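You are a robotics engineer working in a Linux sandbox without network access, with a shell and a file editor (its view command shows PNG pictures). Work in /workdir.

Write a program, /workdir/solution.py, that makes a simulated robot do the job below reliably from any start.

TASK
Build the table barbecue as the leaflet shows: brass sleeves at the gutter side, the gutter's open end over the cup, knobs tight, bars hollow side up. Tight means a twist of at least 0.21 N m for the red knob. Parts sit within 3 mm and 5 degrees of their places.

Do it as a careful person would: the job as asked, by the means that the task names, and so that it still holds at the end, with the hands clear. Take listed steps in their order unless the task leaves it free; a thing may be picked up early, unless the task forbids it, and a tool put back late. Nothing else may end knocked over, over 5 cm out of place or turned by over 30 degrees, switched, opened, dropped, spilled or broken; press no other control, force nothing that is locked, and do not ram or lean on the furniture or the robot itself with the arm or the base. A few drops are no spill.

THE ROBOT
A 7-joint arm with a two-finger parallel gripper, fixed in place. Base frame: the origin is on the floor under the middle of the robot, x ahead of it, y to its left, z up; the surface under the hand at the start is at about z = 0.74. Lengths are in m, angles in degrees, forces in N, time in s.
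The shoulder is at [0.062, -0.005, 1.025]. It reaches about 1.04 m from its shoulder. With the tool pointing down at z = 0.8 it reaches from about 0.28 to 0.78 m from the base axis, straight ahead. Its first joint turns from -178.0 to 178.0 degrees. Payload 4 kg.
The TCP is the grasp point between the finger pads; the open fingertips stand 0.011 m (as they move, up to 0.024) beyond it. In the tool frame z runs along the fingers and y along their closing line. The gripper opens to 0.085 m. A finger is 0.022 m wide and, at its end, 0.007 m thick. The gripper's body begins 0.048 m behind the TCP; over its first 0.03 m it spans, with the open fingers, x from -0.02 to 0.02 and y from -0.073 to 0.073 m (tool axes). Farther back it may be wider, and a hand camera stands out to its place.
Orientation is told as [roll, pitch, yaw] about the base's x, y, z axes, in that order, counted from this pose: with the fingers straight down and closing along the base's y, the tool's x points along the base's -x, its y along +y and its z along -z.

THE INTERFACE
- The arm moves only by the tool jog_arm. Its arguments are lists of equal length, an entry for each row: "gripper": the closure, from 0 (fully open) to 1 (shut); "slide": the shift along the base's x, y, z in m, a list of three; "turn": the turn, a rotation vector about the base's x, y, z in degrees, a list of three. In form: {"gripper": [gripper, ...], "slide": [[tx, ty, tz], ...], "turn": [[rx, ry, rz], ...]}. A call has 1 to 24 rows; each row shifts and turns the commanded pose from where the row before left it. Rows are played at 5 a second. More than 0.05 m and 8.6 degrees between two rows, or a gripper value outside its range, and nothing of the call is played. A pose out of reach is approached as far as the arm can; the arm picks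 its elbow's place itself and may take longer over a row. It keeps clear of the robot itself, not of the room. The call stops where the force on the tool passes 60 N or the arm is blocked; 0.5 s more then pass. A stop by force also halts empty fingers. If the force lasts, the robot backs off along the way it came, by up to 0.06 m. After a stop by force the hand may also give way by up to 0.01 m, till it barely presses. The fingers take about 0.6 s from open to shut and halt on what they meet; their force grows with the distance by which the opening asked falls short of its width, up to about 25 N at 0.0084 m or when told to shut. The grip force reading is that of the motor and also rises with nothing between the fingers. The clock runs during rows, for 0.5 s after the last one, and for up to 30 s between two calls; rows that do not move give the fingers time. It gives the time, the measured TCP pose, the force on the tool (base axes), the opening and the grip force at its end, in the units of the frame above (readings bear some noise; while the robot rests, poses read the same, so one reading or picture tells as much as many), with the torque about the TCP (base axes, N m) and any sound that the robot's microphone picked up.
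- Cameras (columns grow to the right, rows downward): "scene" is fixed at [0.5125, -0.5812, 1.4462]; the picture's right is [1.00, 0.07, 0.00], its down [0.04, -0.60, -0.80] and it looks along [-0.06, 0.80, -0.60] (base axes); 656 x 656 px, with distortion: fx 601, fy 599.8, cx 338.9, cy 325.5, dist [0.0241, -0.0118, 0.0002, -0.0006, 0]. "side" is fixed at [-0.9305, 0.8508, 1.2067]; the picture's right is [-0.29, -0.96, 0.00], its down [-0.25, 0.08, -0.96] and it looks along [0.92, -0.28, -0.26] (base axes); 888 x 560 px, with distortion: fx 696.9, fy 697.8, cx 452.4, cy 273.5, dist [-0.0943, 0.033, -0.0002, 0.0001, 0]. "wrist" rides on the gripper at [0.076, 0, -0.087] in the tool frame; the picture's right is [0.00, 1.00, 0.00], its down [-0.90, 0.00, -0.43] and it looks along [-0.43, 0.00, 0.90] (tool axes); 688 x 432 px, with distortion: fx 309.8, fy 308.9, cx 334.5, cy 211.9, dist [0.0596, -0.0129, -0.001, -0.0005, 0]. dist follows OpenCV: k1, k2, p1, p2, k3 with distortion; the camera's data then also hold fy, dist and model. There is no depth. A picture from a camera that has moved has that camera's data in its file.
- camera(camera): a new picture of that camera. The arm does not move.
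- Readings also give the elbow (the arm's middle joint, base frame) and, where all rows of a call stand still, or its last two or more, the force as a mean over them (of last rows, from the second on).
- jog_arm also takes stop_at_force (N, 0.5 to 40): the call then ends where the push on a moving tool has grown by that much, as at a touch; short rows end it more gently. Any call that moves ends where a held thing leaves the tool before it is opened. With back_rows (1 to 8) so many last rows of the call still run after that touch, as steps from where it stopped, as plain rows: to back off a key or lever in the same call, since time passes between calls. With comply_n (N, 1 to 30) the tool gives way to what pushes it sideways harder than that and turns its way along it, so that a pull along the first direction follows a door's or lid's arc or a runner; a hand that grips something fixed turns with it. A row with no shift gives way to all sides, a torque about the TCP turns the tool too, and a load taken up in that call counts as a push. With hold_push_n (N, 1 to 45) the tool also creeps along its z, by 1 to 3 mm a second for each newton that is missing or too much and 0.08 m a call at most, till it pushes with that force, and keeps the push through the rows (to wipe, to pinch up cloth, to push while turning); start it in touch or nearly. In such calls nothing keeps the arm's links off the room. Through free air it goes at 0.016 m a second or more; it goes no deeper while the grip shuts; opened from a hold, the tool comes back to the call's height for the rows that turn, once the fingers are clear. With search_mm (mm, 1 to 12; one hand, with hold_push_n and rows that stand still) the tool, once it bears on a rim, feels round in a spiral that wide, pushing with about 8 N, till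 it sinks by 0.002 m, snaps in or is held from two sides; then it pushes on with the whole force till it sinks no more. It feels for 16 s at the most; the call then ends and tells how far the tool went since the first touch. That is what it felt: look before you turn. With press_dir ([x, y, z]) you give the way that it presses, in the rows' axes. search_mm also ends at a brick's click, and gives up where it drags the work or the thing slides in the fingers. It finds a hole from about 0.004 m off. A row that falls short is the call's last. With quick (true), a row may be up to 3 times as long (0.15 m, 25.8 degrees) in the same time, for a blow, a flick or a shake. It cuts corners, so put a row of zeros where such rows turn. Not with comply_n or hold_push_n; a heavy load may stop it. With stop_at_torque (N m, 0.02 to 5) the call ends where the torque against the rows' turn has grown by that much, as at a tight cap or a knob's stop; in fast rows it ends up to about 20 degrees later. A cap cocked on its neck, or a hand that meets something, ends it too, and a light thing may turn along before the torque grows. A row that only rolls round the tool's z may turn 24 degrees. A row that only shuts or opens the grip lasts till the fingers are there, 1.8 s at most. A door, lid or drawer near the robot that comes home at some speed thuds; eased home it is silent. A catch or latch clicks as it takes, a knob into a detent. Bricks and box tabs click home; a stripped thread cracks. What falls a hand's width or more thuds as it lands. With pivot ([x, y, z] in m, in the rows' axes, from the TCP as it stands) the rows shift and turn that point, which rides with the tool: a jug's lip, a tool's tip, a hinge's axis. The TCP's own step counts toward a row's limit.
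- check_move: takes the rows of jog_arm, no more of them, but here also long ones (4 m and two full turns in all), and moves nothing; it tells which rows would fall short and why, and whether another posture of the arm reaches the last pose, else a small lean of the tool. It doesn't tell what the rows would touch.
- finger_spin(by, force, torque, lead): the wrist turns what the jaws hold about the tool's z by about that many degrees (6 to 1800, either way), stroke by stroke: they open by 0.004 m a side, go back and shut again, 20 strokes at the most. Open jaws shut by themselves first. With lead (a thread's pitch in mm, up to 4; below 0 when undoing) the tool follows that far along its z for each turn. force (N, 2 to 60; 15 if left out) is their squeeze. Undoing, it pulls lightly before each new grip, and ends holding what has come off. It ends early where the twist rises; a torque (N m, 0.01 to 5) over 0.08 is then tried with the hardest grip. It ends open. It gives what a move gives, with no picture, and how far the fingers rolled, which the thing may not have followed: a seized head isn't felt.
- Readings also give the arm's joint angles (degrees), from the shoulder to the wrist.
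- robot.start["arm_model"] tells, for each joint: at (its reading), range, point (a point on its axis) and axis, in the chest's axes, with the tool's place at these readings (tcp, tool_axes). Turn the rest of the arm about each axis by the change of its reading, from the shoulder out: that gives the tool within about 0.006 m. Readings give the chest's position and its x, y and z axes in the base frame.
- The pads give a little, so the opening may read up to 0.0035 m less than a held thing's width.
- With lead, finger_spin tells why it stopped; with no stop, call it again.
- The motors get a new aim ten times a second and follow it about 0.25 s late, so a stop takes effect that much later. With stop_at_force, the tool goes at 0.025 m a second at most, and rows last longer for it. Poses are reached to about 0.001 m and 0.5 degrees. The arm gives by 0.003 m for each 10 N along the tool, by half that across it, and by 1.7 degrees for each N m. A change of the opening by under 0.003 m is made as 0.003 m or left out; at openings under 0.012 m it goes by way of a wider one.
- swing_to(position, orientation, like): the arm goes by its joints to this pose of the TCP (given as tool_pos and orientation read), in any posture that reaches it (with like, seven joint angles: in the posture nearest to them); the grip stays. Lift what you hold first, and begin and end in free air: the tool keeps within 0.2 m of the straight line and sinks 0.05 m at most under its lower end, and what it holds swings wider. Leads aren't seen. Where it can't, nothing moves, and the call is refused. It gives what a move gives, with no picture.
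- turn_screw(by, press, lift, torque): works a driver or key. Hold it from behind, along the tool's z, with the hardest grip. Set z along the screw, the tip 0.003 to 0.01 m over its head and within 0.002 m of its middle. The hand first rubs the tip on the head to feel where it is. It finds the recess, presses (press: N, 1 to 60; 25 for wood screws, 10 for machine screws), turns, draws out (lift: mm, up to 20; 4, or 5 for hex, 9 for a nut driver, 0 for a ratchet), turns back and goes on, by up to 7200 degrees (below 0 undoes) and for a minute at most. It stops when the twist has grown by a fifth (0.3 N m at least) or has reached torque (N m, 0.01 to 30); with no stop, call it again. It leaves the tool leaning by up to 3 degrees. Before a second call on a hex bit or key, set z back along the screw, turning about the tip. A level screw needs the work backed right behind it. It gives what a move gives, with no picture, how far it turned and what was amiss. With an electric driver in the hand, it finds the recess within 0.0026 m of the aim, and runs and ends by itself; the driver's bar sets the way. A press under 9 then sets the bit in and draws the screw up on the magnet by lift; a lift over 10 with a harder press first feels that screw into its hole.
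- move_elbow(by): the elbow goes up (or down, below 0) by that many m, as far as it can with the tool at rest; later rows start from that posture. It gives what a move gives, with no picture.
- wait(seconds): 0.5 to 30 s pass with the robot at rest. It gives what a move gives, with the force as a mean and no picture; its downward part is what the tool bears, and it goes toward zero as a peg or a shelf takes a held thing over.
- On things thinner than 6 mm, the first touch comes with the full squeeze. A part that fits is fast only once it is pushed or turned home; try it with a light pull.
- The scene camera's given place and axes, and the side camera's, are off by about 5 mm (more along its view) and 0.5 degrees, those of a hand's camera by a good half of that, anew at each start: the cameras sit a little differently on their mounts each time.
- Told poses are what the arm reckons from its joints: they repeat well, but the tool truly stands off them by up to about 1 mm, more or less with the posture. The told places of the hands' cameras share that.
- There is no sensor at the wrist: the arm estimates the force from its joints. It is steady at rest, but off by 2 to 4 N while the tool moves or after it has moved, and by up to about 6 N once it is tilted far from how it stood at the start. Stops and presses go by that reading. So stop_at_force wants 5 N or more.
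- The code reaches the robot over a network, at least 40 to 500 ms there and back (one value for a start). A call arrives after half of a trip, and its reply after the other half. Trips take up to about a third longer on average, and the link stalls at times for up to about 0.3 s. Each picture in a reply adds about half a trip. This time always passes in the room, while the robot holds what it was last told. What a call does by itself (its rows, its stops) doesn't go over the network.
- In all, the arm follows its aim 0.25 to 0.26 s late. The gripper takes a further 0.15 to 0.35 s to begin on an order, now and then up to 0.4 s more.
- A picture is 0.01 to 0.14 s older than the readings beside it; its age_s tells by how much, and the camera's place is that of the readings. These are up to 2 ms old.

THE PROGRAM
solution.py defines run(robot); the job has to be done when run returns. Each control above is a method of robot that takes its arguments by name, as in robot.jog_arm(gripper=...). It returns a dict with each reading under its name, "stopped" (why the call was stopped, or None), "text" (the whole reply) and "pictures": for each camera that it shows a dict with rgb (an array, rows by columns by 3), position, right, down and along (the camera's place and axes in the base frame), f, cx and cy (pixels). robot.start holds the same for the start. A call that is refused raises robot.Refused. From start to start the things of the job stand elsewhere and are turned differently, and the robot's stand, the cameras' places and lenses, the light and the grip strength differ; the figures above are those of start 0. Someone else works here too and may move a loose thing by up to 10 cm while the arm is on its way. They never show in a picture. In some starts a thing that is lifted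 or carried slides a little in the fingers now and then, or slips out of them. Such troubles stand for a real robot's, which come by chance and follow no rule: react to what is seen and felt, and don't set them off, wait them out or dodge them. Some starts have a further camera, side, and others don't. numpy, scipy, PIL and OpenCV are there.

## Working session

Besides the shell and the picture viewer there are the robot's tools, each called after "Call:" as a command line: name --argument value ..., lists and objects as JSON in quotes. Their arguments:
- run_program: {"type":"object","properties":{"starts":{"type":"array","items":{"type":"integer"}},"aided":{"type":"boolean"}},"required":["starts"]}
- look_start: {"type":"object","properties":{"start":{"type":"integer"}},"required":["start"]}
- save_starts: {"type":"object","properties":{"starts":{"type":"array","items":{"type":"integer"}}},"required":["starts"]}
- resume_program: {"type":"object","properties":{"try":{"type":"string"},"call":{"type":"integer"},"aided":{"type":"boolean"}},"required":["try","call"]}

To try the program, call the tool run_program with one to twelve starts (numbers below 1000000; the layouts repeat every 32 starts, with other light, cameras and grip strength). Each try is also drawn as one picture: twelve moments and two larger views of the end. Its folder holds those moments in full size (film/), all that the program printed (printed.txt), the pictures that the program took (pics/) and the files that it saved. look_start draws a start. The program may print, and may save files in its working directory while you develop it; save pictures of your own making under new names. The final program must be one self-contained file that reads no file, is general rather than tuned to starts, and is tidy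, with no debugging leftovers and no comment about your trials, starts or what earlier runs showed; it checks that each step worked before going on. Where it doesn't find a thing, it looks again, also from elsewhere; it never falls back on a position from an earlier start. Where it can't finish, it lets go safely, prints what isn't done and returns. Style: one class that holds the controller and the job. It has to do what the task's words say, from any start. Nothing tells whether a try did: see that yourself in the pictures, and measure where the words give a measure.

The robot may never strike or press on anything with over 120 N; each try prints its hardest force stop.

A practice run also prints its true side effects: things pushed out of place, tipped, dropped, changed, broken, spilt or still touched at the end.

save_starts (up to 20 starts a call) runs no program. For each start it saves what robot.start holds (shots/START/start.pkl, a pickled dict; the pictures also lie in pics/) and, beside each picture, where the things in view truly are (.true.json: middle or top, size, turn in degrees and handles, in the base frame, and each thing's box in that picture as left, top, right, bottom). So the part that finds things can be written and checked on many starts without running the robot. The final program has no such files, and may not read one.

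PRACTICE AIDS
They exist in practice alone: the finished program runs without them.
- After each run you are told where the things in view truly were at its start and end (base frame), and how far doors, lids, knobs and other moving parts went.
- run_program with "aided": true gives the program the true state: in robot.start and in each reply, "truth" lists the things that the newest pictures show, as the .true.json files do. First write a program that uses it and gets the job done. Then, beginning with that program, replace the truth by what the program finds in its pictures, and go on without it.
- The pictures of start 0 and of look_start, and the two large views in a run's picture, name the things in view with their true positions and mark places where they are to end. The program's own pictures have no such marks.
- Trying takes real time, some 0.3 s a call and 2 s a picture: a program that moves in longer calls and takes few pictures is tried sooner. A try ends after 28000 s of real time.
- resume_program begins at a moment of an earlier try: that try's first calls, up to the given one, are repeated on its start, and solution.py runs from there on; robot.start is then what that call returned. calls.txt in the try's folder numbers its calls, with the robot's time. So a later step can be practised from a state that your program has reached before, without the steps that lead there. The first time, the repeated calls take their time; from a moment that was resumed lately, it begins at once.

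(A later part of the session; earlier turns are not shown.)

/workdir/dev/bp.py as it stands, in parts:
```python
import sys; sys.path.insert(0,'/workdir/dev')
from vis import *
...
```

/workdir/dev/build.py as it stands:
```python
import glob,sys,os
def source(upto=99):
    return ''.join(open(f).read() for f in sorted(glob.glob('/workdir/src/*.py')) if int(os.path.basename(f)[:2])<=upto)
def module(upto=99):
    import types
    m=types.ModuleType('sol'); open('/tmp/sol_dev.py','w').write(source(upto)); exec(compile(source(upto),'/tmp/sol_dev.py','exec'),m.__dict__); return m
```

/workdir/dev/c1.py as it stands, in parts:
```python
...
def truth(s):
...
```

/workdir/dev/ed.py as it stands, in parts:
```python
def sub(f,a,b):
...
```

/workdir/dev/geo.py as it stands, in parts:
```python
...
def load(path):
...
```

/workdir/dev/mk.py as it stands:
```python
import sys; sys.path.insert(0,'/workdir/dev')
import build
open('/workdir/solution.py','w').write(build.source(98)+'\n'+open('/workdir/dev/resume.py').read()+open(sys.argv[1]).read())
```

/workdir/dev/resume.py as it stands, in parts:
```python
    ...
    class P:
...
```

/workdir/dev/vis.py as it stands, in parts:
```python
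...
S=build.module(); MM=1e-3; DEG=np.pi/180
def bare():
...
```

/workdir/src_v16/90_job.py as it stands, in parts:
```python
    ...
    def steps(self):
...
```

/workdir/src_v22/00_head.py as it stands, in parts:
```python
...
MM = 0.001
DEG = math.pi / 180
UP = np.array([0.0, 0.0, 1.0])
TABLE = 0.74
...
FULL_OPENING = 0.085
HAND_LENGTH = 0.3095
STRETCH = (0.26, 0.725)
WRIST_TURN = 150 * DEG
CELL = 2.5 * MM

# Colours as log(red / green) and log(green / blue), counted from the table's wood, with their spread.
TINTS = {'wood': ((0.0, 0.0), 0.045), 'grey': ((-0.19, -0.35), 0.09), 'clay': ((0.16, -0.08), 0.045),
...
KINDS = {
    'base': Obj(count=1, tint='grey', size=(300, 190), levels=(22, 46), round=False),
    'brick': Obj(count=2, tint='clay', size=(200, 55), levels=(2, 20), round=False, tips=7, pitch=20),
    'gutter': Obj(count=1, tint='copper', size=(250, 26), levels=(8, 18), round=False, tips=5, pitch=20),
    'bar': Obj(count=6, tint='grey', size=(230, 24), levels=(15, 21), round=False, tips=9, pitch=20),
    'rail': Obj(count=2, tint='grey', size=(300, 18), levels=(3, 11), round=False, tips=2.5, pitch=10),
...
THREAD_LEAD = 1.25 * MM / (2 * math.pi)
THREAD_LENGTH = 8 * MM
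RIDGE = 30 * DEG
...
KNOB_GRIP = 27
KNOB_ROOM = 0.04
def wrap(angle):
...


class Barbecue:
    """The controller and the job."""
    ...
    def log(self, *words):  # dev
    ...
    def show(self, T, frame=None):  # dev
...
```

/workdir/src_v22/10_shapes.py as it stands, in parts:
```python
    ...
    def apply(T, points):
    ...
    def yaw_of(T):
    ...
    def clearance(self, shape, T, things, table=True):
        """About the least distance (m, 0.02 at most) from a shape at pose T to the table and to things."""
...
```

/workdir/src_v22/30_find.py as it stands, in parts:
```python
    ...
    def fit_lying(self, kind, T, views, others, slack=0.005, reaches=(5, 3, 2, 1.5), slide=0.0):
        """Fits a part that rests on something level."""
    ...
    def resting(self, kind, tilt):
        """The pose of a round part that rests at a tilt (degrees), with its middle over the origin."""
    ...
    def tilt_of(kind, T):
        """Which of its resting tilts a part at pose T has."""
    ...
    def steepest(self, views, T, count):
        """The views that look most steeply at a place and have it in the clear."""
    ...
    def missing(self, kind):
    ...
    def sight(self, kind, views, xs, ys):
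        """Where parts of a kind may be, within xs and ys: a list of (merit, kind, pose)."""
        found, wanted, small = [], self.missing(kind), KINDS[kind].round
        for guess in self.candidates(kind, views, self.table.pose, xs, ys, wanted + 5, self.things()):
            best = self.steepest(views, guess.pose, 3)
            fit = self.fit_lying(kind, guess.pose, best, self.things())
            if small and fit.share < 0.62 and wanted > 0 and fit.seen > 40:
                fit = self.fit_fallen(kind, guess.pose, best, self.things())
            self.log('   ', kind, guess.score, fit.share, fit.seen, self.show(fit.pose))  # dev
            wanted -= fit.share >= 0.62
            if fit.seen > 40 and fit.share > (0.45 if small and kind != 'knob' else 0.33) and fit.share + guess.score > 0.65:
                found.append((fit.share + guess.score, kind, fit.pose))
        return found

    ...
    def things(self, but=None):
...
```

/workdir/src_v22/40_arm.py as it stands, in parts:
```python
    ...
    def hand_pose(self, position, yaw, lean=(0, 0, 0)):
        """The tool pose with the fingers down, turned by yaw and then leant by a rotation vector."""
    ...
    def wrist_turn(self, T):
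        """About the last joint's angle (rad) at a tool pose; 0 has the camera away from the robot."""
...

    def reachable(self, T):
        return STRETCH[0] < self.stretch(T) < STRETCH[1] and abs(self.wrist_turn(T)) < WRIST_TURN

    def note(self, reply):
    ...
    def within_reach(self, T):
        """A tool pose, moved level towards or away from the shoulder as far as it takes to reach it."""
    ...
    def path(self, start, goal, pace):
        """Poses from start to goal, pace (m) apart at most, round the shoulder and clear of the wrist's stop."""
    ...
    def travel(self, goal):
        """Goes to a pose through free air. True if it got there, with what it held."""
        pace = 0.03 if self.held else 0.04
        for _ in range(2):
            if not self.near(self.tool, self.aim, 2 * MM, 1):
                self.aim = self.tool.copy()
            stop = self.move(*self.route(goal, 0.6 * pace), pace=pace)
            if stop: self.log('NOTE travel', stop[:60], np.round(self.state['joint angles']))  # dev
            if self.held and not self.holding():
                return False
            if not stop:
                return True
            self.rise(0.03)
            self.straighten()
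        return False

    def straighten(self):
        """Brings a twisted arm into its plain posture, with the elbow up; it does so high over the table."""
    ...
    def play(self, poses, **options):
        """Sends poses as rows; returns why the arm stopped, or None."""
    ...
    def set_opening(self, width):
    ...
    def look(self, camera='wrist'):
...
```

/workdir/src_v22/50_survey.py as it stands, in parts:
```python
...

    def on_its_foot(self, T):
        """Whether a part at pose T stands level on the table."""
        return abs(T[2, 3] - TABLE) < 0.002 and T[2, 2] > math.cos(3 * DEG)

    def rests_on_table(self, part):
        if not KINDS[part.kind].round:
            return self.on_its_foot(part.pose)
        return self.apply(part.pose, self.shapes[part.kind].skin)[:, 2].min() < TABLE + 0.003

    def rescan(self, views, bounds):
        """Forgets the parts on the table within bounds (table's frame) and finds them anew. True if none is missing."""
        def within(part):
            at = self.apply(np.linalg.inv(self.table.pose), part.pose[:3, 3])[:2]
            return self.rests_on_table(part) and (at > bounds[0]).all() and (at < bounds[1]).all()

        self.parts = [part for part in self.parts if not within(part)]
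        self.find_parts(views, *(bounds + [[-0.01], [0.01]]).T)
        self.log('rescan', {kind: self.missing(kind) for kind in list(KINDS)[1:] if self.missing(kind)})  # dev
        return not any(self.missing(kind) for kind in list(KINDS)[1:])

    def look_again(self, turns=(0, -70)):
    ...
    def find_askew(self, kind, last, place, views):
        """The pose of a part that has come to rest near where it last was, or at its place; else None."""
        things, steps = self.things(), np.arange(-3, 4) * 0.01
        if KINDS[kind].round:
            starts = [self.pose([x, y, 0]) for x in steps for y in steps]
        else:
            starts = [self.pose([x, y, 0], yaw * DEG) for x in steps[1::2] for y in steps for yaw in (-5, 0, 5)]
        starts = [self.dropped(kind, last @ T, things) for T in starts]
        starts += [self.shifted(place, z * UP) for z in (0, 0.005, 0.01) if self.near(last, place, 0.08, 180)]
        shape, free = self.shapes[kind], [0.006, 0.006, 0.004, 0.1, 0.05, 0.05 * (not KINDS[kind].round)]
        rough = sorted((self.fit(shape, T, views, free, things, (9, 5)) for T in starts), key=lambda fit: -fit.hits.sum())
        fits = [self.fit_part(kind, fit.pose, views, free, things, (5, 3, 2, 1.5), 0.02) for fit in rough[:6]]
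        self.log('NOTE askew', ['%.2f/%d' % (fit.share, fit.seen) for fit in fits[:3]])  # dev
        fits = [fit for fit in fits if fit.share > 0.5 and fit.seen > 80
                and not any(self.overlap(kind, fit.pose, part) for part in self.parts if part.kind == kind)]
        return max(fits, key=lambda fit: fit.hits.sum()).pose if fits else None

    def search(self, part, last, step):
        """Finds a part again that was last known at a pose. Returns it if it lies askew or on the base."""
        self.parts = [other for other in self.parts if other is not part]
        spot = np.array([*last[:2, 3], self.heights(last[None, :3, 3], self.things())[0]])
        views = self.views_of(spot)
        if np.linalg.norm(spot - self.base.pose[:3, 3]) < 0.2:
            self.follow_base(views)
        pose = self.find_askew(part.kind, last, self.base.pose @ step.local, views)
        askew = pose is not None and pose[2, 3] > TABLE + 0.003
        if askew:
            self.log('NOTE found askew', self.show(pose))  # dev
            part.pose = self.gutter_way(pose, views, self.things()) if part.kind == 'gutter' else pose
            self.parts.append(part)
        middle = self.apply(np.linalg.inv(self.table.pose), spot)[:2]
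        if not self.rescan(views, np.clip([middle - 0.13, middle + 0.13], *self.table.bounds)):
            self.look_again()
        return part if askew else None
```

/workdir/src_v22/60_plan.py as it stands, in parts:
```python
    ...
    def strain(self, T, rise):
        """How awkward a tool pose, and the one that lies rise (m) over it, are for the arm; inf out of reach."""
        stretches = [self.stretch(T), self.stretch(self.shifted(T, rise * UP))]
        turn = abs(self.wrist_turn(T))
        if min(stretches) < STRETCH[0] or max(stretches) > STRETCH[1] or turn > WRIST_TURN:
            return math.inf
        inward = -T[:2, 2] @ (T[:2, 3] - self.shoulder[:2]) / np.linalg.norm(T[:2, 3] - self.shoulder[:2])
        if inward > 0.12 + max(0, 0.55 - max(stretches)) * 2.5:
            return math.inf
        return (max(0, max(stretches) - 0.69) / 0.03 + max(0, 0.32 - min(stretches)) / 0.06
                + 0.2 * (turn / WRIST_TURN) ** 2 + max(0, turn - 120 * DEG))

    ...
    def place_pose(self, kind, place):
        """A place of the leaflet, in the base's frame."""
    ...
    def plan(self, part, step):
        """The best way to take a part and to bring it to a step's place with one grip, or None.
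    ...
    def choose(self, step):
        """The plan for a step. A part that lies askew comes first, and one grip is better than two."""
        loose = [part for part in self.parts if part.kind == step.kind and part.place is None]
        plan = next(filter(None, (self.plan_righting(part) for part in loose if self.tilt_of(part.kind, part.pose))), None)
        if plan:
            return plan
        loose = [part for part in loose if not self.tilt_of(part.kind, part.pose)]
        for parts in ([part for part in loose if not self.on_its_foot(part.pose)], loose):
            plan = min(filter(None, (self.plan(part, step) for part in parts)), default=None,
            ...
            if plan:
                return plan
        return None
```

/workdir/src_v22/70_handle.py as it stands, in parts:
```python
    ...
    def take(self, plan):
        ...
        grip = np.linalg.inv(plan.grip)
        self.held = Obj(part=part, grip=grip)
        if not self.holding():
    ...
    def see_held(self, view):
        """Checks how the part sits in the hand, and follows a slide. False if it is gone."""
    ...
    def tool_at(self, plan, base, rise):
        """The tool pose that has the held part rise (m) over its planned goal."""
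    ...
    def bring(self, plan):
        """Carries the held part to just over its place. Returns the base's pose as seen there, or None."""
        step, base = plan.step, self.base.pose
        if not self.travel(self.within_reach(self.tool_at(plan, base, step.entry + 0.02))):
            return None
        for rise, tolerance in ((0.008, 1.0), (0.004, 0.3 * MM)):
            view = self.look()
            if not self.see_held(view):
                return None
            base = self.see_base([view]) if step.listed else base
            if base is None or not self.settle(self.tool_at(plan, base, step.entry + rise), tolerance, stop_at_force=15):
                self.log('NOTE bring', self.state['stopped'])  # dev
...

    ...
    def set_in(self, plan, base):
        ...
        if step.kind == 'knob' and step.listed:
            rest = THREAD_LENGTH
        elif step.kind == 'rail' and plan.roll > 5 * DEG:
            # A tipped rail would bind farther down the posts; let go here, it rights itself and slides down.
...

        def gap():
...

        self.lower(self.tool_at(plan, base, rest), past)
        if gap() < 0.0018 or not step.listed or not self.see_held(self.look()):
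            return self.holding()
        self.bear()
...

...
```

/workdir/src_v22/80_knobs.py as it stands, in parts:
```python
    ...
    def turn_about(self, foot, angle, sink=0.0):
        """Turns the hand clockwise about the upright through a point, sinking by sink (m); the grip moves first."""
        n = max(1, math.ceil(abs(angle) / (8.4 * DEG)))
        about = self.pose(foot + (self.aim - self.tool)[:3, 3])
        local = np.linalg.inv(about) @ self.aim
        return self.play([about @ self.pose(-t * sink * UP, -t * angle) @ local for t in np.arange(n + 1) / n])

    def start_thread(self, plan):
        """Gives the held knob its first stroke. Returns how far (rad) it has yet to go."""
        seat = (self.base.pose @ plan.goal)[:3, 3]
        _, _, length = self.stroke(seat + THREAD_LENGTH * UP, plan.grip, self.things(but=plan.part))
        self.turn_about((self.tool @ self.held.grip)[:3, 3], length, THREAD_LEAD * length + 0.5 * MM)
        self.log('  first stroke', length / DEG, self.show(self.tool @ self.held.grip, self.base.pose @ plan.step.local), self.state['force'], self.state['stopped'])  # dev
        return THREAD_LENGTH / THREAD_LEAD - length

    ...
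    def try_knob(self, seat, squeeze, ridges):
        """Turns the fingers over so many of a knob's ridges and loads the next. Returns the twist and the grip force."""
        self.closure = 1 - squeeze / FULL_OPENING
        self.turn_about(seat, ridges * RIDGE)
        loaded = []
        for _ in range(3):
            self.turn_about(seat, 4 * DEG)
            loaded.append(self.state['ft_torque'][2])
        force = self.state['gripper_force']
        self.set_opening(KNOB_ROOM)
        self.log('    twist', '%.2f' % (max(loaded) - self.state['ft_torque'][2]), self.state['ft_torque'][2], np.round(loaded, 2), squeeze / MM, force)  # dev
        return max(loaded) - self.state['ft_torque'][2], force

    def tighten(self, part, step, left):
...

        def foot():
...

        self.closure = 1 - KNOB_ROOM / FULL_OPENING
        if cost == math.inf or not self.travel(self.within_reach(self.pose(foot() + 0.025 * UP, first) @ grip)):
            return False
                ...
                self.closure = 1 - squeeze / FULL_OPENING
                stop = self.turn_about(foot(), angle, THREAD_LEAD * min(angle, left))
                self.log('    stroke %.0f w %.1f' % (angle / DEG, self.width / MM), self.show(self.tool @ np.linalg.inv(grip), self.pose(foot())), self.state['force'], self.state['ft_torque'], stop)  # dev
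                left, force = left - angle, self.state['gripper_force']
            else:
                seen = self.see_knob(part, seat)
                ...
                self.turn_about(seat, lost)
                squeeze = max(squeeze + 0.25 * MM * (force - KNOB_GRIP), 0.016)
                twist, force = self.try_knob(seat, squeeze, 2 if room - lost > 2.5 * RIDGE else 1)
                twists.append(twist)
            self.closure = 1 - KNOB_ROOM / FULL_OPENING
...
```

```bash
cd /workdir && cat > /tmp/e1.py <<'EOF'
import sys; sys.path.insert(0,'/workdir/dev')
from ed import sub
sub('00_head.py',"HAND_LENGTH = 0.3095\n","UPPER_ARM, FOREARM, HAND_LENGTH = 0.4208, 0.3143, 0.3095\n")
sub('40_arm.py','''    def reachable(self, T):
        return STRETCH[0] < self.stretch(T) < STRETCH[1] and abs(self.wrist_turn(T)) < WRIST_TURN
''','''    def wrist_bend(self, T):
        """How far (about rad) the hand at a tool pose is from lining up with the forearm, where the wrist flips over."""
        wrist, stretch = T[:3, 3] - HAND_LENGTH * T[:3, 2] - self.shoulder, self.stretch(T)
        side = np.cross(UP, wrist) / math.hypot(wrist[0], wrist[1])
        angle = math.acos((FOREARM ** 2 + stretch ** 2 - UPPER_ARM ** 2) / (2 * FOREARM * stretch))
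        under = Rot.from_rotvec((angle + math.pi / 2) * side).apply(wrist / stretch)
        return math.hypot(max(T[:3, 2] @ under, 0.0), T[:3, 2] @ side)
''')
sub('60_plan.py','''                + 0.2 * (turn / WRIST_TURN) ** 2 + max(0, turn - 120 * DEG))''','''                + 0.2 * (turn / WRIST_TURN) ** 2 + max(0, turn - 120 * DEG) + 0.6 * max(0, 1 - self.wrist_bend(T) / 0.35))''')
sub('70_handle.py',"self.held = Obj(part=part, grip=grip)","self.held = Obj(part=part, grip=grip, pushed=False)")
sub('70_handle.py','''        if KINDS[kind].round:
            pushed = ''','''        if KINDS[kind].round and self.held.pushed:
            pushed = ''')
sub('70_handle.py','''            rest = THREAD_LENGTH
''','''            rest, past = THREAD_LENGTH - 0.0008, 0.0017
''')
sub('70_handle.py','''        if gap() < 0.0018 or not step.listed or not self.see_held(self.look()):
''','''        self.held.pushed = gap() > 0.0018 and step.listed
        if not (self.held.pushed and self.see_held(self.look())):
''')
sub('70_handle.py','''        step, base = plan.step, self.base.pose
        if not self.travel(self.within_reach(self.tool_at(plan, base, step.entry + 0.02))):
            return None
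''','''        step, base = plan.step, self.base.pose
        over = self.within_reach(self.tool_at(plan, base, step.entry + 0.02))
        arrived = self.travel(over)
        if arrived and step.kind == 'knob' and step.listed and self.state['joint angles'][5] < 0:
            self.straighten()
            arrived = self.travel(over)
        if not arrived:
            return None
''')
sub('80_knobs.py','''        """Turns the hand clockwise about the upright through a point, sinking by sink (m); the grip moves first."""
        n = max(1, math.ceil(abs(angle) / (8.4 * DEG)))
        about = self.pose(foot + (self.aim - self.tool)[:3, 3])
        local = np.linalg.inv(about) @ self.aim
        return self.play([about @ self.pose(-t * sink * UP, -t * angle) @ local for t in np.arange(n + 1) / n])
''','''        """Turns the hand clockwise about the upright through a point, sinking by sink (m); the grip moves first.

        Returns how far (rad) it came.
        """
        n, start = max(1, math.ceil(abs(angle) / (8.4 * DEG))), self.tool
        about = self.pose(foot + (self.aim - self.tool)[:3, 3])
        local = np.linalg.inv(about) @ self.aim
        stop = self.play([about @ self.pose(-t * sink * UP, -t * angle) @ local for t in np.arange(n + 1) / n])
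        return angle + wrap(self.yaw_of(start @ np.linalg.inv(self.tool)) - angle) if stop else angle
''')
sub('80_knobs.py',"        self.turn_about((self.tool @ self.held.grip)[:3, 3], length, THREAD_LEAD * length + 0.5 * MM)\n","        length = self.turn_about((self.tool @ self.held.grip)[:3, 3], length, THREAD_LEAD * length + 0.5 * MM)\n")
sub('80_knobs.py','''        """Turns the fingers over so many of a knob's ridges and loads the next. Returns the twist and the grip force."""
        self.closure = 1 - squeeze / FULL_OPENING
        self.turn_about(seat, ridges * RIDGE)
        loaded = []
        for _ in range(3):
            self.turn_about(seat, 4 * DEG)
            loaded.append(self.state['ft_torque'][2])
        force = self.state['gripper_force']
        self.set_opening(KNOB_ROOM)
        self.log('    twist', '%.2f' % (max(loaded) - self.state['ft_torque'][2]), self.state['ft_torque'][2], np.round(loaded, 2), squeeze / MM, force)  # dev
        return max(loaded) - self.state['ft_torque'][2], force
''','''        """Turns the fingers over some of a knob's ridges, then over one in steps. Returns the twist and the grip force."""
        self.closure = 1 - squeeze / FULL_OPENING
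        self.turn_about(seat, ridges * RIDGE)
        twists, forces = [], []
        for _ in range(6):
            self.turn_about(seat, RIDGE / 6)
            twists.append(self.state['ft_torque'][2])
            forces.append(self.state['gripper_force'])
        self.set_opening(KNOB_ROOM)
        self.log('    twist', '%.2f' % (max(twists) - self.state['ft_torque'][2]), self.state['ft_torque'][2], np.round(twists, 2), squeeze / MM, np.round(forces), np.round(self.state['joint angles']))  # dev
        return max(twists) - self.state['ft_torque'][2], np.mean(forces)
''')
sub('80_knobs.py','''        self.closure = 1 - KNOB_ROOM / FULL_OPENING
        if cost ==''','''        self.straighten()
        self.closure = 1 - KNOB_ROOM / FULL_OPENING
        if cost ==''')
sub('80_knobs.py','''                stop = self.turn_about(foot(), angle, THREAD_LEAD * min(angle, left))
                self.log('    stroke %.0f w %.1f' % (angle / DEG, self.width / MM), self.show(self.tool @ np.linalg.inv(grip), self.pose(foot())), self.state['force'], self.state['ft_torque'], stop)  # dev
                left, force = left - angle, self.state['gripper_force']
''','''                left -= self.turn_about(foot(), angle, THREAD_LEAD * min(angle, left))
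                self.log('    stroke %.0f w %.1f' % (angle / DEG, self.width / MM), self.show(self.tool @ np.linalg.inv(grip), self.pose(foot())), self.state['force'], self.state['ft_torque'], '%.0f' % (left / DEG), self.state['stopped'])  # dev
                force = self.state['gripper_force']
''')
sub('80_knobs.py','''                squeeze = max(squeeze + 0.25 * MM * (force - KNOB_GRIP), 0.016)
                twist, force = self.try_knob(seat, squeeze, 2 if room - lost > 2.5 * RIDGE else 1)
''','''                wanted = KNOB_GRIP + 2.5 * max(len(twists) - 1, 0)
                squeeze = max(squeeze + 0.25 * MM * (force - wanted), 0.016)
                twist, force = self.try_knob(seat, squeeze, 2 if room - lost > 3 * RIDGE else 1)
''')
# rescan keeps what still fits
sub('50_survey.py','''    def on_its_foot(self, T):
        """Whether a part at pose T stands level on the table."""
        return abs(T[2, 3] - TABLE) < 0.002 and T[2, 2] > math.cos(3 * DEG)

    def rests_on_table(self, part):
        if not KINDS[part.kind].round:
            return self.on_its_foot(part.pose)
        return self.apply(part.pose, self.shapes[part.kind].skin)[:, 2].min() < TABLE + 0.003

    def rescan(self, views, bounds):
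        """Forgets the parts on the table within bounds (table's frame) and finds them anew. True if none is missing."""
        def within(part):
            at = self.apply(np.linalg.inv(self.table.pose), part.pose[:3, 3])[:2]
            return self.rests_on_table(part) and (at > bounds[0]).all() and (at < bounds[1]).all()

        self.parts = [part for part in self.parts if not within(part)]
''','''    def rests_on_table(self, part):
        rest = self.resting(part.kind, self.tilt_of(part.kind, part.pose))
        return abs(part.pose[2, 3] - TABLE - rest[2, 3]) < 0.002 and part.pose[2, :3] @ rest[2, :3] > math.cos(3 * DEG)

    def rescan(self, views, bounds):
        """Checks the parts on the table within bounds (table's frame), and looks for lost ones. True if none is missing."""
        def stays(part):
            at = self.apply(np.linalg.inv(self.table.pose), part.pose[:3, 3])[:2]
            if not self.rests_on_table(part) or (at < bounds[0]).any() or (at > bounds[1]).any():
                return True
            fit = self.fit_lying(part.kind, part.pose, self.steepest(views, part.pose, 3), self.things(but=part))
            part.pose = fit.pose
            return fit.share > CLEAR_FIT and fit.seen > 40

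        self.parts = [part for part in self.parts if stays(part)]
''')
sub('60_plan.py',"if not self.on_its_foot(part.pose)]","if not self.rests_on_table(part)]")
sub('50_survey.py','''        if askew:
            self.log('NOTE found askew', self.show(pose))  # dev
            part.pose =''','''        if pose is not None:
            if askew: self.log('NOTE found askew', self.show(pose))  # dev
            pose = pose if askew else self.pose([*pose[:2, 3], TABLE], self.yaw_of(pose))
            part.pose =''')
sub('00_head.py',"CELL = 2.5 * MM\n","CELL = 2.5 * MM\nCLEAR_FIT = 0.62\n")
sub('30_find.py',"if small and fit.share < 0.62 and","if small and fit.share < CLEAR_FIT and")
sub('30_find.py',"wanted -= fit.share >= 0.62","wanted -= fit.share >= CLEAR_FIT")
EOF
python /tmp/e1.py; grep -n "reachable\|on_its_foot" src/*.py; cat dev/p1.py | head -50
```

```text
from c1 import *
import time
bases=pickle.load(open('/workdir/v/bases.pkl','rb'))
def world(s):
    b=bare(); b.shoulder=np.array([0.06,0,1.025]); b.held=None
    T=bases[s]; b.base=S.Obj(kind='base',pose=b.pose([*T[:2,3],0.74],(-90 if s==9 else -45)*DEG))
    b.leaflet=S.Obj(kind='leaflet',pose=b.base.pose@b.pose([-.03,.13,0]))
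    b.table=np.array([[-.6,-.32],[.6,.3]])
    b.parts=[S.Obj(kind=k,pose=P,place=None) for k,P in truth(s)]
    for x,y in ((.25,0.02),(-.1,-.27),(0,-.3),(.1,-.28)): b.parts.append(S.Obj(kind='knob',pose=b.base.pose@b.pose([x,y,0]),place=None))
    return b
if __name__=='__main__':
  for s in map(int,sys.argv[1:]):
    b=world(s); out=[]; t0=time.time()
    for step in b.steps():
        k=step.kind
        L=[p for p in b.parts if p.kind==k and p.place is None]
        plans=[q for q in (b.plan(p,step) for p in L) if q]
        if not L: out.append(k[:2]+'?'); continue
        if not plans:
            p=L[0]; q=b.plan_halfway(p,step); out.append(k[:2]+('-X' if not q else '-half%dc%d'%(q.pitch,q.cant)+b.show(q.goal,np.eye(4))))
        else:
            q=min(plans,key=lambda q:q.cost); p=q.part; out.append('%s%d%s'%(k[:2],q.pitch,'r%d'%round(q.roll/DEG) if q.roll else ''))
            if k=='knob': out[-1]+='/%d'%round(b.stroke((b.base.pose@step.local)[:3,3],q.grip,b.things(but=p))[2]/DEG)
        p.place=step; p.pose=b.base.pose@step.local
    print(s,' '.join(out),round(time.time()-t0),flush=True)
```

```bash
cd /workdir/dev && cat > p3.py <<'EOF'
from c1 import *
import time, os
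bases=pickle.load(open('/workdir/v/bases.pkl','rb'))
def world(s):
    b=bare(); b.shoulder=np.array([0.06,0,1.025]); b.held=None
    T=bases[s]; b.base=S.Obj(kind='base',pose=b.pose([*T[:2,3],0.74],(-90 if s==9 else -45)*DEG))
    b.leaflet=S.Obj(kind='leaflet',pose=b.base.pose@b.pose([-.03,.13,0]))
    b.table=S.Obj(pose=b.base.pose,bounds=np.array([[-.6,-.31],[.6,.3]]))
    b.parts=[S.Obj(kind=k,pose=P,place=None) for k,P in truth(s)]
    for x,y in ((.25,0.02),(-.1,-.27),(0,-.25),(.1,-.28)): b.parts.append(S.Obj(kind='knob',pose=b.base.pose@b.pose([x,y,0]),place=None))
    b.steps=[S.Obj(number=n,kind=k,local=b.place_pose(k,p),entry=e*MM,listed=True,slack=False) for n,(k,p,e) in enumerate(S.STEPS,1)]
    return b
def one(s):
    b=world(s); out=[]; t0=time.time()
    if os.environ.get('OLD'): b.wrist_bend=lambda T:1.0
    for step in b.steps:
        k=step.kind
        L=[p for p in b.parts if p.kind==k and p.place is None]
        if not L: out.append(k[:2]+'?'); continue
        q=b.choose(step)
        if not q: p=L[0]; out.append(k[:2]+'-X')
        else:
            p=q.part; bend=S.Barbecue.wrist_bend(b,p.pose@q.way_round@q.grip)
            out.append('%s%d%s%s%s'%(k[:2],q.pitch,'r%d'%round(q.roll/DEG) if q.roll else '','' if q.step.listed else 'H','!' if bend<0.15 else ''))
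        p.place=step; p.pose=b.base.pose@step.local
    return '%d %s'%(s,' '.join(out))
if __name__=='__main__':
    from multiprocessing import Pool
    b=world(0); print(b.wrist_bend(b.hand_pose([0.3747,0.2275,1.003],0)))
    with Pool(8) as P: print('\n'.join(P.map(one,map(int,sys.argv[1:]))))
EOF
nproc; export OMP_NUM_THREADS=1 OPENBLAS_NUM_THREADS=1; OLD=1 python p3.py $(seq 0 31) > /tmp/old.txt; python p3.py $(seq 0 31) > /tmp/new.txt; head -1 /tmp/new.txt; grep -o '!' /tmp/old.txt | wc -l;  grep -o '!' /tmp/new.txt | wc -l; grep -o 'X' /tmp/old.txt | wc -l;  grep -o 'X' /tmp/new.txt | wc -l; grep -o '[a-z]*[0-9]*r*[0-9]*H*!' /tmp/old.txt | sort | uniq -c | tr '\n' ' '; echo; grep -o '[a-z]*[0-9]*r*[0-9]*H*!' /tmp/new.txt | sort | uniq -c | tr '\n' ' '; sed -n '13p;18p' /tmp/old.txt /dev/null; sed -n '13p;18p' /tmp/new.txt
```

```text
2
0.9221128220045235
56
2
5
5
      1 ba15!       4 ba20!       5 bl10!       6 bl15!       3 bl20!       9 bl25!       8 br10!       1 br15!       3 br20!      14 kn10!       1 kn20!       1 kn30! 
      1 bl20!       1 br20! 11 br15r6 br20 cu25 gu20 br10 br10 bl25! bl25! ra10r15 ra15 kn35 kn30 kn10 kn10 ba20 ba20 ba20 ba20 ba20 ba25
16 br15r4 br20 cu20 gu20 br10 br10 bl25 bl25! ra10r13 ra25 kn30 kn30 kn10 kn10 ba20 ba20 ba20 ba20 ba20 ba20
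11 br15r6 br20 cu25 gu20 br10 br10 bl25 bl25 ra10r15 ra15 kn35 kn30 kn10 kn10 ba20 ba20 ba20 ba20 ba20 ba25
16 br15r4 br20 cu20 gu20 br10 br10 bl25 bl25 ra10r13 ra25 kn30 kn30 kn10 kn10 ba20 ba20 ba20 ba20 ba20 ba20
```

```bash
cd /workdir && grep X /tmp/new.txt; python dev/mk.py dev/x9.py && python -m py_compile solution.py
```

```text
9 br20 br20 cu10 gu20 br20 br-X bl10 bl20 ra10 ra10H kn10 kn10 kn10 kn15 ba15 ba15 ba10 ba10 ba10 ba5
13 br20 br20 cu-X gu20 br10 br-X bl15 bl20 ra10r6 ra25 kn20 kn20 kn10 kn10 ba20 ba20 ba20 ba20 ba20 ba15
15 br20r1 br15 cu15 gu-X br10 br5 bl20 bl20 ra10r10 ra25 kn25 kn20 kn10 kn10 ba20 ba20 ba20 ba20 ba20 ba20
27 br20 br20 cu15 gu-X br10 br10 bl10 bl10 ra10 ra10H kn10 kn10 kn10 kn10 ba20 ba20 ba15 ba10 ba10 ba10
```

```bash
cd /workdir/dev && python - <<'EOF'
s=open('p3.py').read()
s=s.replace("    for x,y in ((.25,0.02),(-.1,-.27),(0,-.25),(.1,-.28)): b.parts.append(S.Obj(kind='knob',pose=b.base.pose@b.pose([x,y,0]),place=None))\n",
"""    for x,y in ((.25,0.02),(-.1,-.27),(0,-.25),(.1,-.28),(-.15,-.25),(.05,-.25),(.21,.03),(-.05,-.27),(.15,-.27),(.2,-.27),(-.2,-.27)):
        T=b.base.pose@b.pose([x,y,0])
        if b.missing('knob') and b.clearance(b.shapes['knob'],T,b.things(),False)>0.018: b.parts.append(S.Obj(kind='knob',pose=T,place=None))
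""")
open('p3.py','w').write(s)
EOF
export OMP_NUM_THREADS=1 OPENBLAS_NUM_THREADS=1; python p3.py 9 13 15 27
```

```text
0.9221128220045235
9 br20 br20 cu10 gu20 br10 br20 bl10 bl20 ra10 ra10H kn10 kn10 kn10 kn10 ba15 ba15 ba10 ba10 ba10 ba5
13 br20 br20 cu-X gu20 br10 br10 bl15 bl20 ra10r6 ra25 kn20 kn20 kn10 kn10 ba20 ba20 ba20 ba20 ba20 ba15
15 br20r1 br15 cu10 gu20 br10 br10 bl20 bl20 ra10r10 ra25 kn25 kn? kn? kn? ba20 ba20 ba20 ba20 ba20 ba20
27 br20 br20 cu15 gu20 br10 br10 bl10 bl10 ra10 ra10H kn10 kn10 kn10 kn10 ba20 ba20 ba15 ba10 ba10 ba10
```

Call:
run_program --starts '[11,16,20,21,23,24,25,26]' --aided true

```text
start 11: the program ran to its end; ended at 418 s after 285 calls; force stops 0; side effects: none; picture: runs/023_start11/film.png
truly, at the start (base frame, m): firebrick middle [0.575, 0.224, 0.751], turned 44.0 degrees; firebrick middle [0.638, 0.169, 0.751], turned 44.0 degrees; fat cup middle [0.717, 0.397, 0.757], turned 64.0 degrees; fat gutter middle [0.376, 0.412, 0.75], turned -52.0 degrees; notched rail middle [0.734, 0.128, 0.748], turned 54.0 degrees; short brass sleeve middle [0.178, 0.459, 0.751], turned 143.0 degrees; short brass sleeve middle [0.318, 0.383, 0.751], turned -39.0 degrees; notched rail middle [0.821, 0.064, 0.748], turned 31.0 degrees; long black sleeve middle [0.469, 0.285, 0.756], turned -29.0 degrees; long black sleeve middle [0.473, 0.218, 0.756], turned -173.0 degrees; grill bar middle [0.278, 0.585, 0.751], turned -46.0 degrees; grill bar middle [0.238, 0.61, 0.751], turned -43.0 degrees; grill bar middle [0.19, 0.639, 0.751], turned -45.0 degrees; grill bar middle [0.174, 0.694, 0.751], turned -43.0 degrees; grill bar middle [0.104, 0.693, 0.751], turned -46.0 degrees; grill bar middle [0.067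, 0.793, 0.751], turned 140.0 degrees
truly, at the end (base frame, m): firebrick middle [0.557, 0.558, 0.775], turned 135.0 degrees; firebrick middle [0.501, 0.502, 0.775], turned 135.0 degrees; fat cup middle [0.539, 0.353, 0.766], turned 124.0 degrees; fat gutter middle [0.448, 0.45, 0.8], turned -45.0 degrees; notched rail middle [0.734, 0.128, 0.748], turned 54.0 degrees; short brass sleeve middle [0.57, 0.379, 0.801], turned 51.0 degrees; short brass sleeve middle [0.378, 0.57, 0.801], turned -69.0 degrees; notched rail middle [0.821, 0.064, 0.748], turned 31.0 degrees; long black sleeve middle [0.423, 0.762, 0.75], turned -138.0 degrees; long black sleeve middle [0.491, 0.682, 0.806], turned -98.0 degrees; grill bar middle [0.278, 0.585, 0.751], turned -46.0 degrees; grill bar middle [0.238, 0.61, 0.751], turned -43.0 degrees; grill bar middle [0.19, 0.639, 0.751], turned -45.0 degrees; grill bar middle [0.174, 0.694, 0.751], turned -43.0 degrees; grill bar middle [0.104, 0.693, 0.751], turned -46.0 degrees; grill bar middle [0.067, 0.793, 0.751], turned 140.0 degrees
Not done: step 8, the black sleeve is not in its place.
Not done: step 9, the rail is not in its place.
Not done: step 10, the rail is not in its place.
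Not done: step 11, the knob is not in its place.
Not done: step 12, the knob is not in its place.
Not done: step 13, the knob is not in its place.
Not done: step 14, the knob is not in its place.
Not done: step 15, the bar is not in its place.
Not done: step 16, the bar is not in its place.
Not done: step 17, the bar is not in its place.
Not done: step 18, the bar is not in its place.
Not done: step 19, the bar is not in its place.
Not done: step 20, the bar is not in its place.

start 16: the program ran to its end; ended at 2267 s after 1175 calls; force stops 0; side effects: none; picture: runs/023_start16/film.png
truly, at the start (base frame, m): firebrick middle [0.598, 0.241, 0.751], turned 45.0 degrees; firebrick middle [0.645, 0.17, 0.751], turned 44.0 degrees; fat cup middle [0.762, 0.328, 0.757], turned 72.0 degrees; fat gutter middle [0.406, 0.394, 0.75], turned -43.0 degrees; notched rail middle [0.753, 0.16, 0.748], turned 54.0 degrees; short brass sleeve middle [0.295, 0.502, 0.751], turned -90.0 degrees; short brass sleeve middle [0.245, 0.474, 0.751], turned -66.0 degrees; notched rail middle [0.842, 0.138, 0.748], turned -135.0 degrees; long black sleeve middle [0.395, 0.337, 0.756], turned -49.0 degrees; long black sleeve middle [0.472, 0.241, 0.756], turned -60.0 degrees; grill bar middle [0.276, 0.587, 0.751], turned -43.0 degrees; grill bar middle [0.232, 0.611, 0.751], turned -44.0 degrees; grill bar middle [0.193, 0.639, 0.751], turned -44.0 degrees; grill bar middle [0.148, 0.663, 0.751], turned -46.0 degrees; grill bar middle [0.107, 0.692, 0.751], turned -43.0 degrees; grill bar middle [0.07, 0.757, 0.751], turned -40.0 degrees
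truly, at the end (base frame, m): firebrick middle [0.558, 0.557, 0.775], turned 135.0 degrees; firebrick middle [0.501, 0.503, 0.775], turned 135.0 degrees; fat cup middle [0.539, 0.352, 0.766], turned 88.0 degrees; fat gutter middle [0.449, 0.447, 0.8], turned -45.0 degrees; notched rail middle [0.587, 0.587, 0.83], turned 135.0 degrees; short brass sleeve middle [0.378, 0.569, 0.801], turned -91.0 degrees; short brass sleeve middle [0.569, 0.378, 0.801], turned -111.0 degrees; notched rail middle [0.474, 0.473, 0.82], turned -45.0 degrees; long black sleeve middle [0.491, 0.682, 0.806], turned -95.0 degrees; long black sleeve middle [0.682, 0.49, 0.806], turned -90.0 degrees; grill bar middle [0.459, 0.6, 0.83], turned -45.0 degrees; grill bar middle [0.488, 0.572, 0.83], turned -45.0 degrees; grill bar middle [0.516, 0.544, 0.83], turned -45.0 degrees; grill bar middle [0.544, 0.516, 0.83], turned -45.0 degrees; grill bar middle [0.572, 0.487, 0.83], turned -45.0 degrees; grill bar middle [0.6, 0.458, 0.83], turned -45.0 degrees

start 20: the program ran to its end; ended at 1996 s after 1202 calls; force stops 0; side effects: none; picture: runs/023_start20/film.png
truly, at the start (base frame, m): firebrick middle [0.578, 0.16, 0.751], turned 48.0 degrees; firebrick middle [0.642, 0.105, 0.751], turned 49.0 degrees; fat cup middle [0.741, 0.275, 0.757], turned 153.0 degrees; fat gutter middle [0.352, 0.366, 0.75], turned -45.0 degrees; notched rail middle [0.737, 0.112, 0.748], turned 46.0 degrees; short brass sleeve middle [0.219, 0.396, 0.751], turned 174.0 degrees; short brass sleeve middle [0.284, 0.374, 0.751], turned -61.0 degrees; notched rail middle [0.829, 0.028, 0.748], turned 58.0 degrees; long black sleeve middle [0.492, 0.229, 0.756], turned 150.0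 degrees; long black sleeve middle [0.386, 0.228, 0.756], turned 141.0 degrees; grill bar middle [0.25, 0.491, 0.751], turned -44.0 degrees; grill bar middle [0.222, 0.534, 0.751], turned -45.0 degrees; grill bar middle [0.202, 0.592, 0.751], turned -47.0 degrees; grill bar middle [0.229, 0.68, 0.751], turned -45.0 degrees; grill bar middle [0.122, 0.639, 0.751], turned -44.0 degrees; grill bar middle [0.053, 0.683, 0.751], turned 128.0 degrees
truly, at the end (base frame, m): firebrick middle [0.56, 0.487, 0.775], turned -45.0 degrees; firebrick middle [0.501, 0.429, 0.775], turned -45.0 degrees; fat cup middle [0.538, 0.28, 0.766], turned -178.0 degrees; fat gutter middle [0.448, 0.378, 0.8], turned -45.0 degrees; notched rail middle [0.587, 0.516, 0.83], turned -45.0 degrees; short brass sleeve middle [0.567, 0.306, 0.801], turned -174.0 degrees; short brass sleeve middle [0.377, 0.498, 0.801], turned -15.0 degrees; notched rail middle [0.473, 0.402, 0.82], turned -45.0 degrees; long black sleeve middle [0.492, 0.611, 0.806], turned 110.0 degrees; long black sleeve middle [0.682, 0.419, 0.806], turned -160.0 degrees; grill bar middle [0.515, 0.473, 0.83], turned -45.0 degrees; grill bar middle [0.459, 0.53, 0.83], turned -45.0 degrees; grill bar middle [0.572, 0.416, 0.83], turned -45.0 degrees; grill bar middle [0.543, 0.444, 0.83], turned -45.0 degrees; grill bar middle [0.487, 0.501, 0.83], turned -45.0 degrees; grill bar middle [0.6, 0.388, 0.83], turned 135.0 degrees

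start 21: the program ran to its end; ended at 1946 s after 1156 calls; force stops 0; side effects: none; picture: runs/023_start21/film.png
truly, at the start (base frame, m): firebrick middle [0.54, 0.119, 0.751], turned 43.0 degrees; firebrick middle [0.596, 0.068, 0.751], turned 45.0 degrees; fat cup middle [0.737, 0.196, 0.757], turned 19.0 degrees; fat gutter middle [0.372, 0.259, 0.75], turned -46.0 degrees; notched rail middle [0.666, 0.043, 0.748], turned 48.0 degrees; short brass sleeve middle [0.219, 0.352, 0.751], turned -40.0 degrees; short brass sleeve middle [0.276, 0.288, 0.751], turned -27.0 degrees; notched rail middle [0.864, 0.132, 0.748], turned -146.0 degrees; long black sleeve middle [0.35, 0.206, 0.756], turned -121.0 degrees; long black sleeve middle [0.441, 0.117, 0.756], turned -24.0 degrees; grill bar middle [0.21, 0.444, 0.751], turned -45.0 degrees; grill bar middle [0.193, 0.497, 0.751], turned -46.0 degrees; grill bar middle [0.132, 0.498, 0.751], turned 136.0 degrees; grill bar middle [0.116, 0.555, 0.751], turned -42.0 degrees; grill bar middle [0.076, 0.597, 0.751], turned -47.0 degrees; grill bar middle [0.046, 0.703, 0.751], turned -24.0 degrees
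truly, at the end (base frame, m): firebrick middle [0.466, 0.396, 0.775], turned -45.0 degrees; firebrick middle [0.523, 0.454, 0.775], turned -45.0 degrees; fat cup middle [0.503, 0.246, 0.766], turned 64.0 degrees; fat gutter middle [0.414, 0.342, 0.8], turned -45.0 degrees; notched rail middle [0.552, 0.48, 0.83], turned -45.0 degrees; short brass sleeve middle [0.343, 0.464, 0.801], turned 20.0 degrees; short brass sleeve middle [0.532, 0.272, 0.801], turned -128.0 degrees; notched rail middle [0.438, 0.368, 0.82], turned 135.0 degrees; long black sleeve middle [0.456, 0.577, 0.806], turned -166.0 degrees; long black sleeve middle [0.646, 0.385, 0.806], turned -70.0 degrees; grill bar middle [0.51, 0.411, 0.831], turned -45.0 degrees; grill bar middle [0.537, 0.382, 0.83], turned -45.0 degrees; grill bar middle [0.565, 0.353, 0.83], turned 135.0 degrees; grill bar middle [0.425, 0.495, 0.83], turned -45.0 degrees; grill bar middle [0.452, 0.466, 0.83], turned -45.0 degrees; grill bar middle [0.48, 0.438, 0.83], turned -45.0 degrees

start 23: the program ran to its end; ended at 2434 s after 1175 calls; force stops 0; side effects: none; picture: runs/023_start23/film.png
truly, at the start (base frame, m): firebrick middle [0.541, 0.06, 0.751], turned 44.0 degrees; firebrick middle [0.787, -0.115, 0.751], turned 48.0 degrees; fat cup middle [0.63, 0.05, 0.757], turned -123.0 degrees; fat gutter middle [0.354, 0.221, 0.75], turned -37.0 degrees; notched rail middle [0.69, 0.005, 0.748], turned 49.0 degrees; short brass sleeve middle [0.187, 0.282, 0.751], turned -53.0 degrees; short brass sleeve middle [0.26, 0.215, 0.751], turned -50.0 degrees; notched rail middle [0.742, -0.053, 0.748], turned 44.0 degrees; long black sleeve middle [0.334, 0.109, 0.756], turned -27.0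 degrees; long black sleeve middle [0.436, 0.056, 0.756], turned -118.0 degrees; grill bar middle [0.265, 0.421, 0.751], turned -47.0 degrees; grill bar middle [0.199, 0.438, 0.751], turned -44.0 degrees; grill bar middle [0.15, 0.464, 0.751], turned -45.0 degrees; grill bar middle [0.128, 0.508, 0.751], turned -42.0 degrees; grill bar middle [0.087, 0.532, 0.751], turned -44.0 degrees; grill bar middle [0.024, 0.571, 0.751], turned -55.0 degrees
truly, at the end (base frame, m): firebrick middle [0.466, 0.325, 0.775], turned -45.0 degrees; firebrick middle [0.522, 0.383, 0.775], turned -45.0 degrees; fat cup middle [0.503, 0.175, 0.766], turned -64.0 degrees; fat gutter middle [0.414, 0.27, 0.8], turned -45.0 degrees; notched rail middle [0.552, 0.41, 0.83], turned -45.0 degrees; short brass sleeve middle [0.342, 0.392, 0.801], turned 37.0 degrees; short brass sleeve middle [0.534, 0.201, 0.801], turned 43.0 degrees; notched rail middle [0.439, 0.297, 0.82], turned -45.0 degrees; long black sleeve middle [0.647, 0.314, 0.806], turned -128.0 degrees; long black sleeve middle [0.456, 0.505, 0.806], turned -23.0 degrees; grill bar middle [0.452, 0.396, 0.83], turned -45.0 degrees; grill bar middle [0.481, 0.368, 0.83], turned -45.0 degrees; grill bar middle [0.566, 0.283, 0.83], turned -45.0 degrees; grill bar middle [0.538, 0.312, 0.831], turned -45.0 degrees; grill bar middle [0.424, 0.425, 0.83], turned -45.0 degrees; grill bar middle [0.51, 0.341, 0.831], turned -45.0 degrees

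start 24: the program ran to its end; ended at 2200 s after 1236 calls; force stops 0; side effects: none; picture: runs/023_start24/film.png
truly, at the start (base frame, m): firebrick middle [0.652, 0.104, 0.751], turned 44.0 degrees; firebrick middle [0.704, 0.041, 0.751], turned 49.0 degrees; fat cup middle [0.8, 0.182, 0.757], turned 138.0 degrees; fat gutter middle [0.43, 0.29, 0.75], turned -38.0 degrees; notched rail middle [0.804, 0.008, 0.748], turned 51.0 degrees; short brass sleeve middle [0.265, 0.316, 0.751], turned -55.0 degrees; short brass sleeve middle [0.381, 0.213, 0.751], turned 116.0 degrees; notched rail middle [0.889, -0.019, 0.748], turned -136.0 degrees; long black sleeve middle [0.541, 0.114, 0.756], turned -118.0 degrees; long black sleeve middle [0.507, 0.079, 0.756], turned -121.0 degrees; grill bar middle [0.373, 0.461, 0.751], turned -46.0 degrees; grill bar middle [0.293, 0.452, 0.751], turned -41.0 degrees; grill bar middle [0.264, 0.497, 0.751], turned -44.0 degrees; grill bar middle [0.234, 0.539, 0.751], turned -40.0 degrees; grill bar middle [0.246, 0.632, 0.751], turned -43.0 degrees; grill bar middle [0.107, 0.639, 0.751], turned -48.0 degrees
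truly, at the end (base frame, m): firebrick middle [0.63, 0.417, 0.775], turned -45.0 degrees; firebrick middle [0.573, 0.359, 0.775], turned -45.0 degrees; fat cup middle [0.609, 0.211, 0.766], turned 167.0 degrees; fat gutter middle [0.52, 0.305, 0.8], turned -45.0 degrees; notched rail middle [0.658, 0.445, 0.83], turned -45.0 degrees; short brass sleeve middle [0.64, 0.236, 0.801], turned -16.0 degrees; short brass sleeve middle [0.449, 0.427, 0.801], turned -153.0 degrees; notched rail middle [0.544, 0.332, 0.82], turned 135.0 degrees; long black sleeve middle [0.563, 0.541, 0.806], turned 157.0 degrees; long black sleeve middle [0.753, 0.349, 0.806], turned -151.0 degrees; grill bar middle [0.558, 0.431, 0.83], turned -45.0 degrees; grill bar middle [0.672, 0.318, 0.83], turned -45.0 degrees; grill bar middle [0.615, 0.374, 0.83], turned -45.0 degrees; grill bar middle [0.587, 0.403, 0.83], turned -45.0 degrees; grill bar middle [0.531, 0.46, 0.83], turned -45.0 degrees; grill bar middle [0.643, 0.346, 0.83], turned -45.0 degrees

start 25: the program ran to its end; ended at 2182 s after 1234 calls; force stops 0; side effects: none; picture: runs/023_start25/film.png
truly, at the start (base frame, m): firebrick middle [0.566, 0.215, 0.751], turned 47.0 degrees; firebrick middle [0.603, 0.144, 0.751], turned 45.0 degrees; fat cup middle [0.824, 0.329, 0.757], turned -144.0 degrees; fat gutter middle [0.361, 0.33, 0.75], turned -45.0 degrees; notched rail middle [0.765, 0.136, 0.748], turned -132.0 degrees; short brass sleeve middle [0.17, 0.414, 0.751], turned -132.0 degrees; short brass sleeve middle [0.247, 0.352, 0.751], turned 76.0 degrees; notched rail middle [0.86, 0.12, 0.748], turned -122.0 degrees; long black sleeve middle [0.355, 0.269, 0.756], turned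 -21.0 degrees; long black sleeve middle [0.405, 0.19, 0.756], turned 139.0 degrees; grill bar middle [0.228, 0.532, 0.751], turned -44.0 degrees; grill bar middle [0.202, 0.578, 0.751], turned -44.0 degrees; grill bar middle [0.176, 0.623, 0.751], turned -43.0 degrees; grill bar middle [0.144, 0.653, 0.751], turned -46.0 degrees; grill bar middle [0.084, 0.668, 0.751], turned -49.0 degrees; grill bar middle [0.037, 0.765, 0.751], turned -58.0 degrees
truly, at the end (base frame, m): firebrick middle [0.523, 0.524, 0.775], turned 135.0 degrees; firebrick middle [0.465, 0.467, 0.775], turned 136.0 degrees; fat cup middle [0.503, 0.317, 0.766], turned -70.0 degrees; fat gutter middle [0.412, 0.413, 0.8], turned -45.0 degrees; notched rail middle [0.551, 0.551, 0.83], turned -45.0 degrees; short brass sleeve middle [0.341, 0.533, 0.801], turned 173.0 degrees; short brass sleeve middle [0.534, 0.342, 0.801], turned -14.0 degrees; notched rail middle [0.437, 0.438, 0.82], turned -45.0 degrees; long black sleeve middle [0.455, 0.647, 0.806], turned 53.0 degrees; long black sleeve middle [0.646, 0.456, 0.806], turned -147.0 degrees; grill bar middle [0.452, 0.537, 0.83], turned -45.0 degrees; grill bar middle [0.422, 0.564, 0.83], turned -45.0 degrees; grill bar middle [0.508, 0.48, 0.83], turned -45.0 degrees; grill bar middle [0.536, 0.452, 0.83], turned -45.0 degrees; grill bar middle [0.48, 0.509, 0.83], turned -45.0 degrees; grill bar middle [0.565, 0.424, 0.83], turned -45.0 degrees

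start 26: the program ran to its end; ended at 1927 s after 1165 calls; force stops 0; side effects: none; picture: runs/023_start26/film.png
truly, at the start (base frame, m): firebrick middle [0.606, 0.2, 0.751], turned 44.0 degrees; firebrick middle [0.683, 0.148, 0.751], turned 46.0 degrees; fat cup middle [0.749, 0.355, 0.757], turned 81.0 degrees; fat gutter middle [0.428, 0.379, 0.75], turned -42.0 degrees; notched rail middle [0.758, 0.099, 0.748], turned 43.0 degrees; short brass sleeve middle [0.276, 0.413, 0.751], turned -123.0 degrees; short brass sleeve middle [0.362, 0.359, 0.751], turned -31.0 degrees; notched rail middle [0.891, 0.098, 0.748], turned 35.0 degrees; long black sleeve middle [0.539, 0.222, 0.756], turned -25.0 degrees; long black sleeve middle [0.515, 0.189, 0.756], turned -44.0 degrees; grill bar middle [0.295, 0.522, 0.751], turned -43.0 degrees; grill bar middle [0.279, 0.579, 0.751], turned -47.0 degrees; grill bar middle [0.287, 0.67, 0.751], turned -46.0 degrees; grill bar middle [0.197, 0.647, 0.751], turned -43.0 degrees; grill bar middle [0.144, 0.672, 0.751], turned -44.0 degrees; grill bar middle [0.126, 0.753, 0.751], turned -44.0 degrees
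truly, at the end (base frame, m): firebrick middle [0.593, 0.522, 0.775], turned -45.0 degrees; firebrick middle [0.537, 0.465, 0.775], turned -45.0 degrees; fat cup middle [0.574, 0.317, 0.766], turned 65.0 degrees; fat gutter middle [0.485, 0.412, 0.8], turned -45.0 degrees; notched rail middle [0.622, 0.551, 0.83], turned -45.0 degrees; short brass sleeve middle [0.604, 0.342, 0.801], turned 162.0 degrees; short brass sleeve middle [0.414, 0.534, 0.801], turned -54.0 degrees; notched rail middle [0.508, 0.438, 0.82], turned -45.0 degrees; long black sleeve middle [0.527, 0.646, 0.806], turned -55.0 degrees; long black sleeve middle [0.718, 0.455, 0.806], turned 30.0 degrees; grill bar middle [0.579, 0.48, 0.83], turned -45.0 degrees; grill bar middle [0.494, 0.565, 0.83], turned -45.0 degrees; grill bar middle [0.522, 0.537, 0.83], turned -45.0 degrees; grill bar middle [0.55, 0.508, 0.83], turned -45.0 degrees; grill bar middle [0.607, 0.452, 0.83], turned -45.0 degrees; grill bar middle [0.636, 0.424, 0.83], turned -45.0 degrees
```

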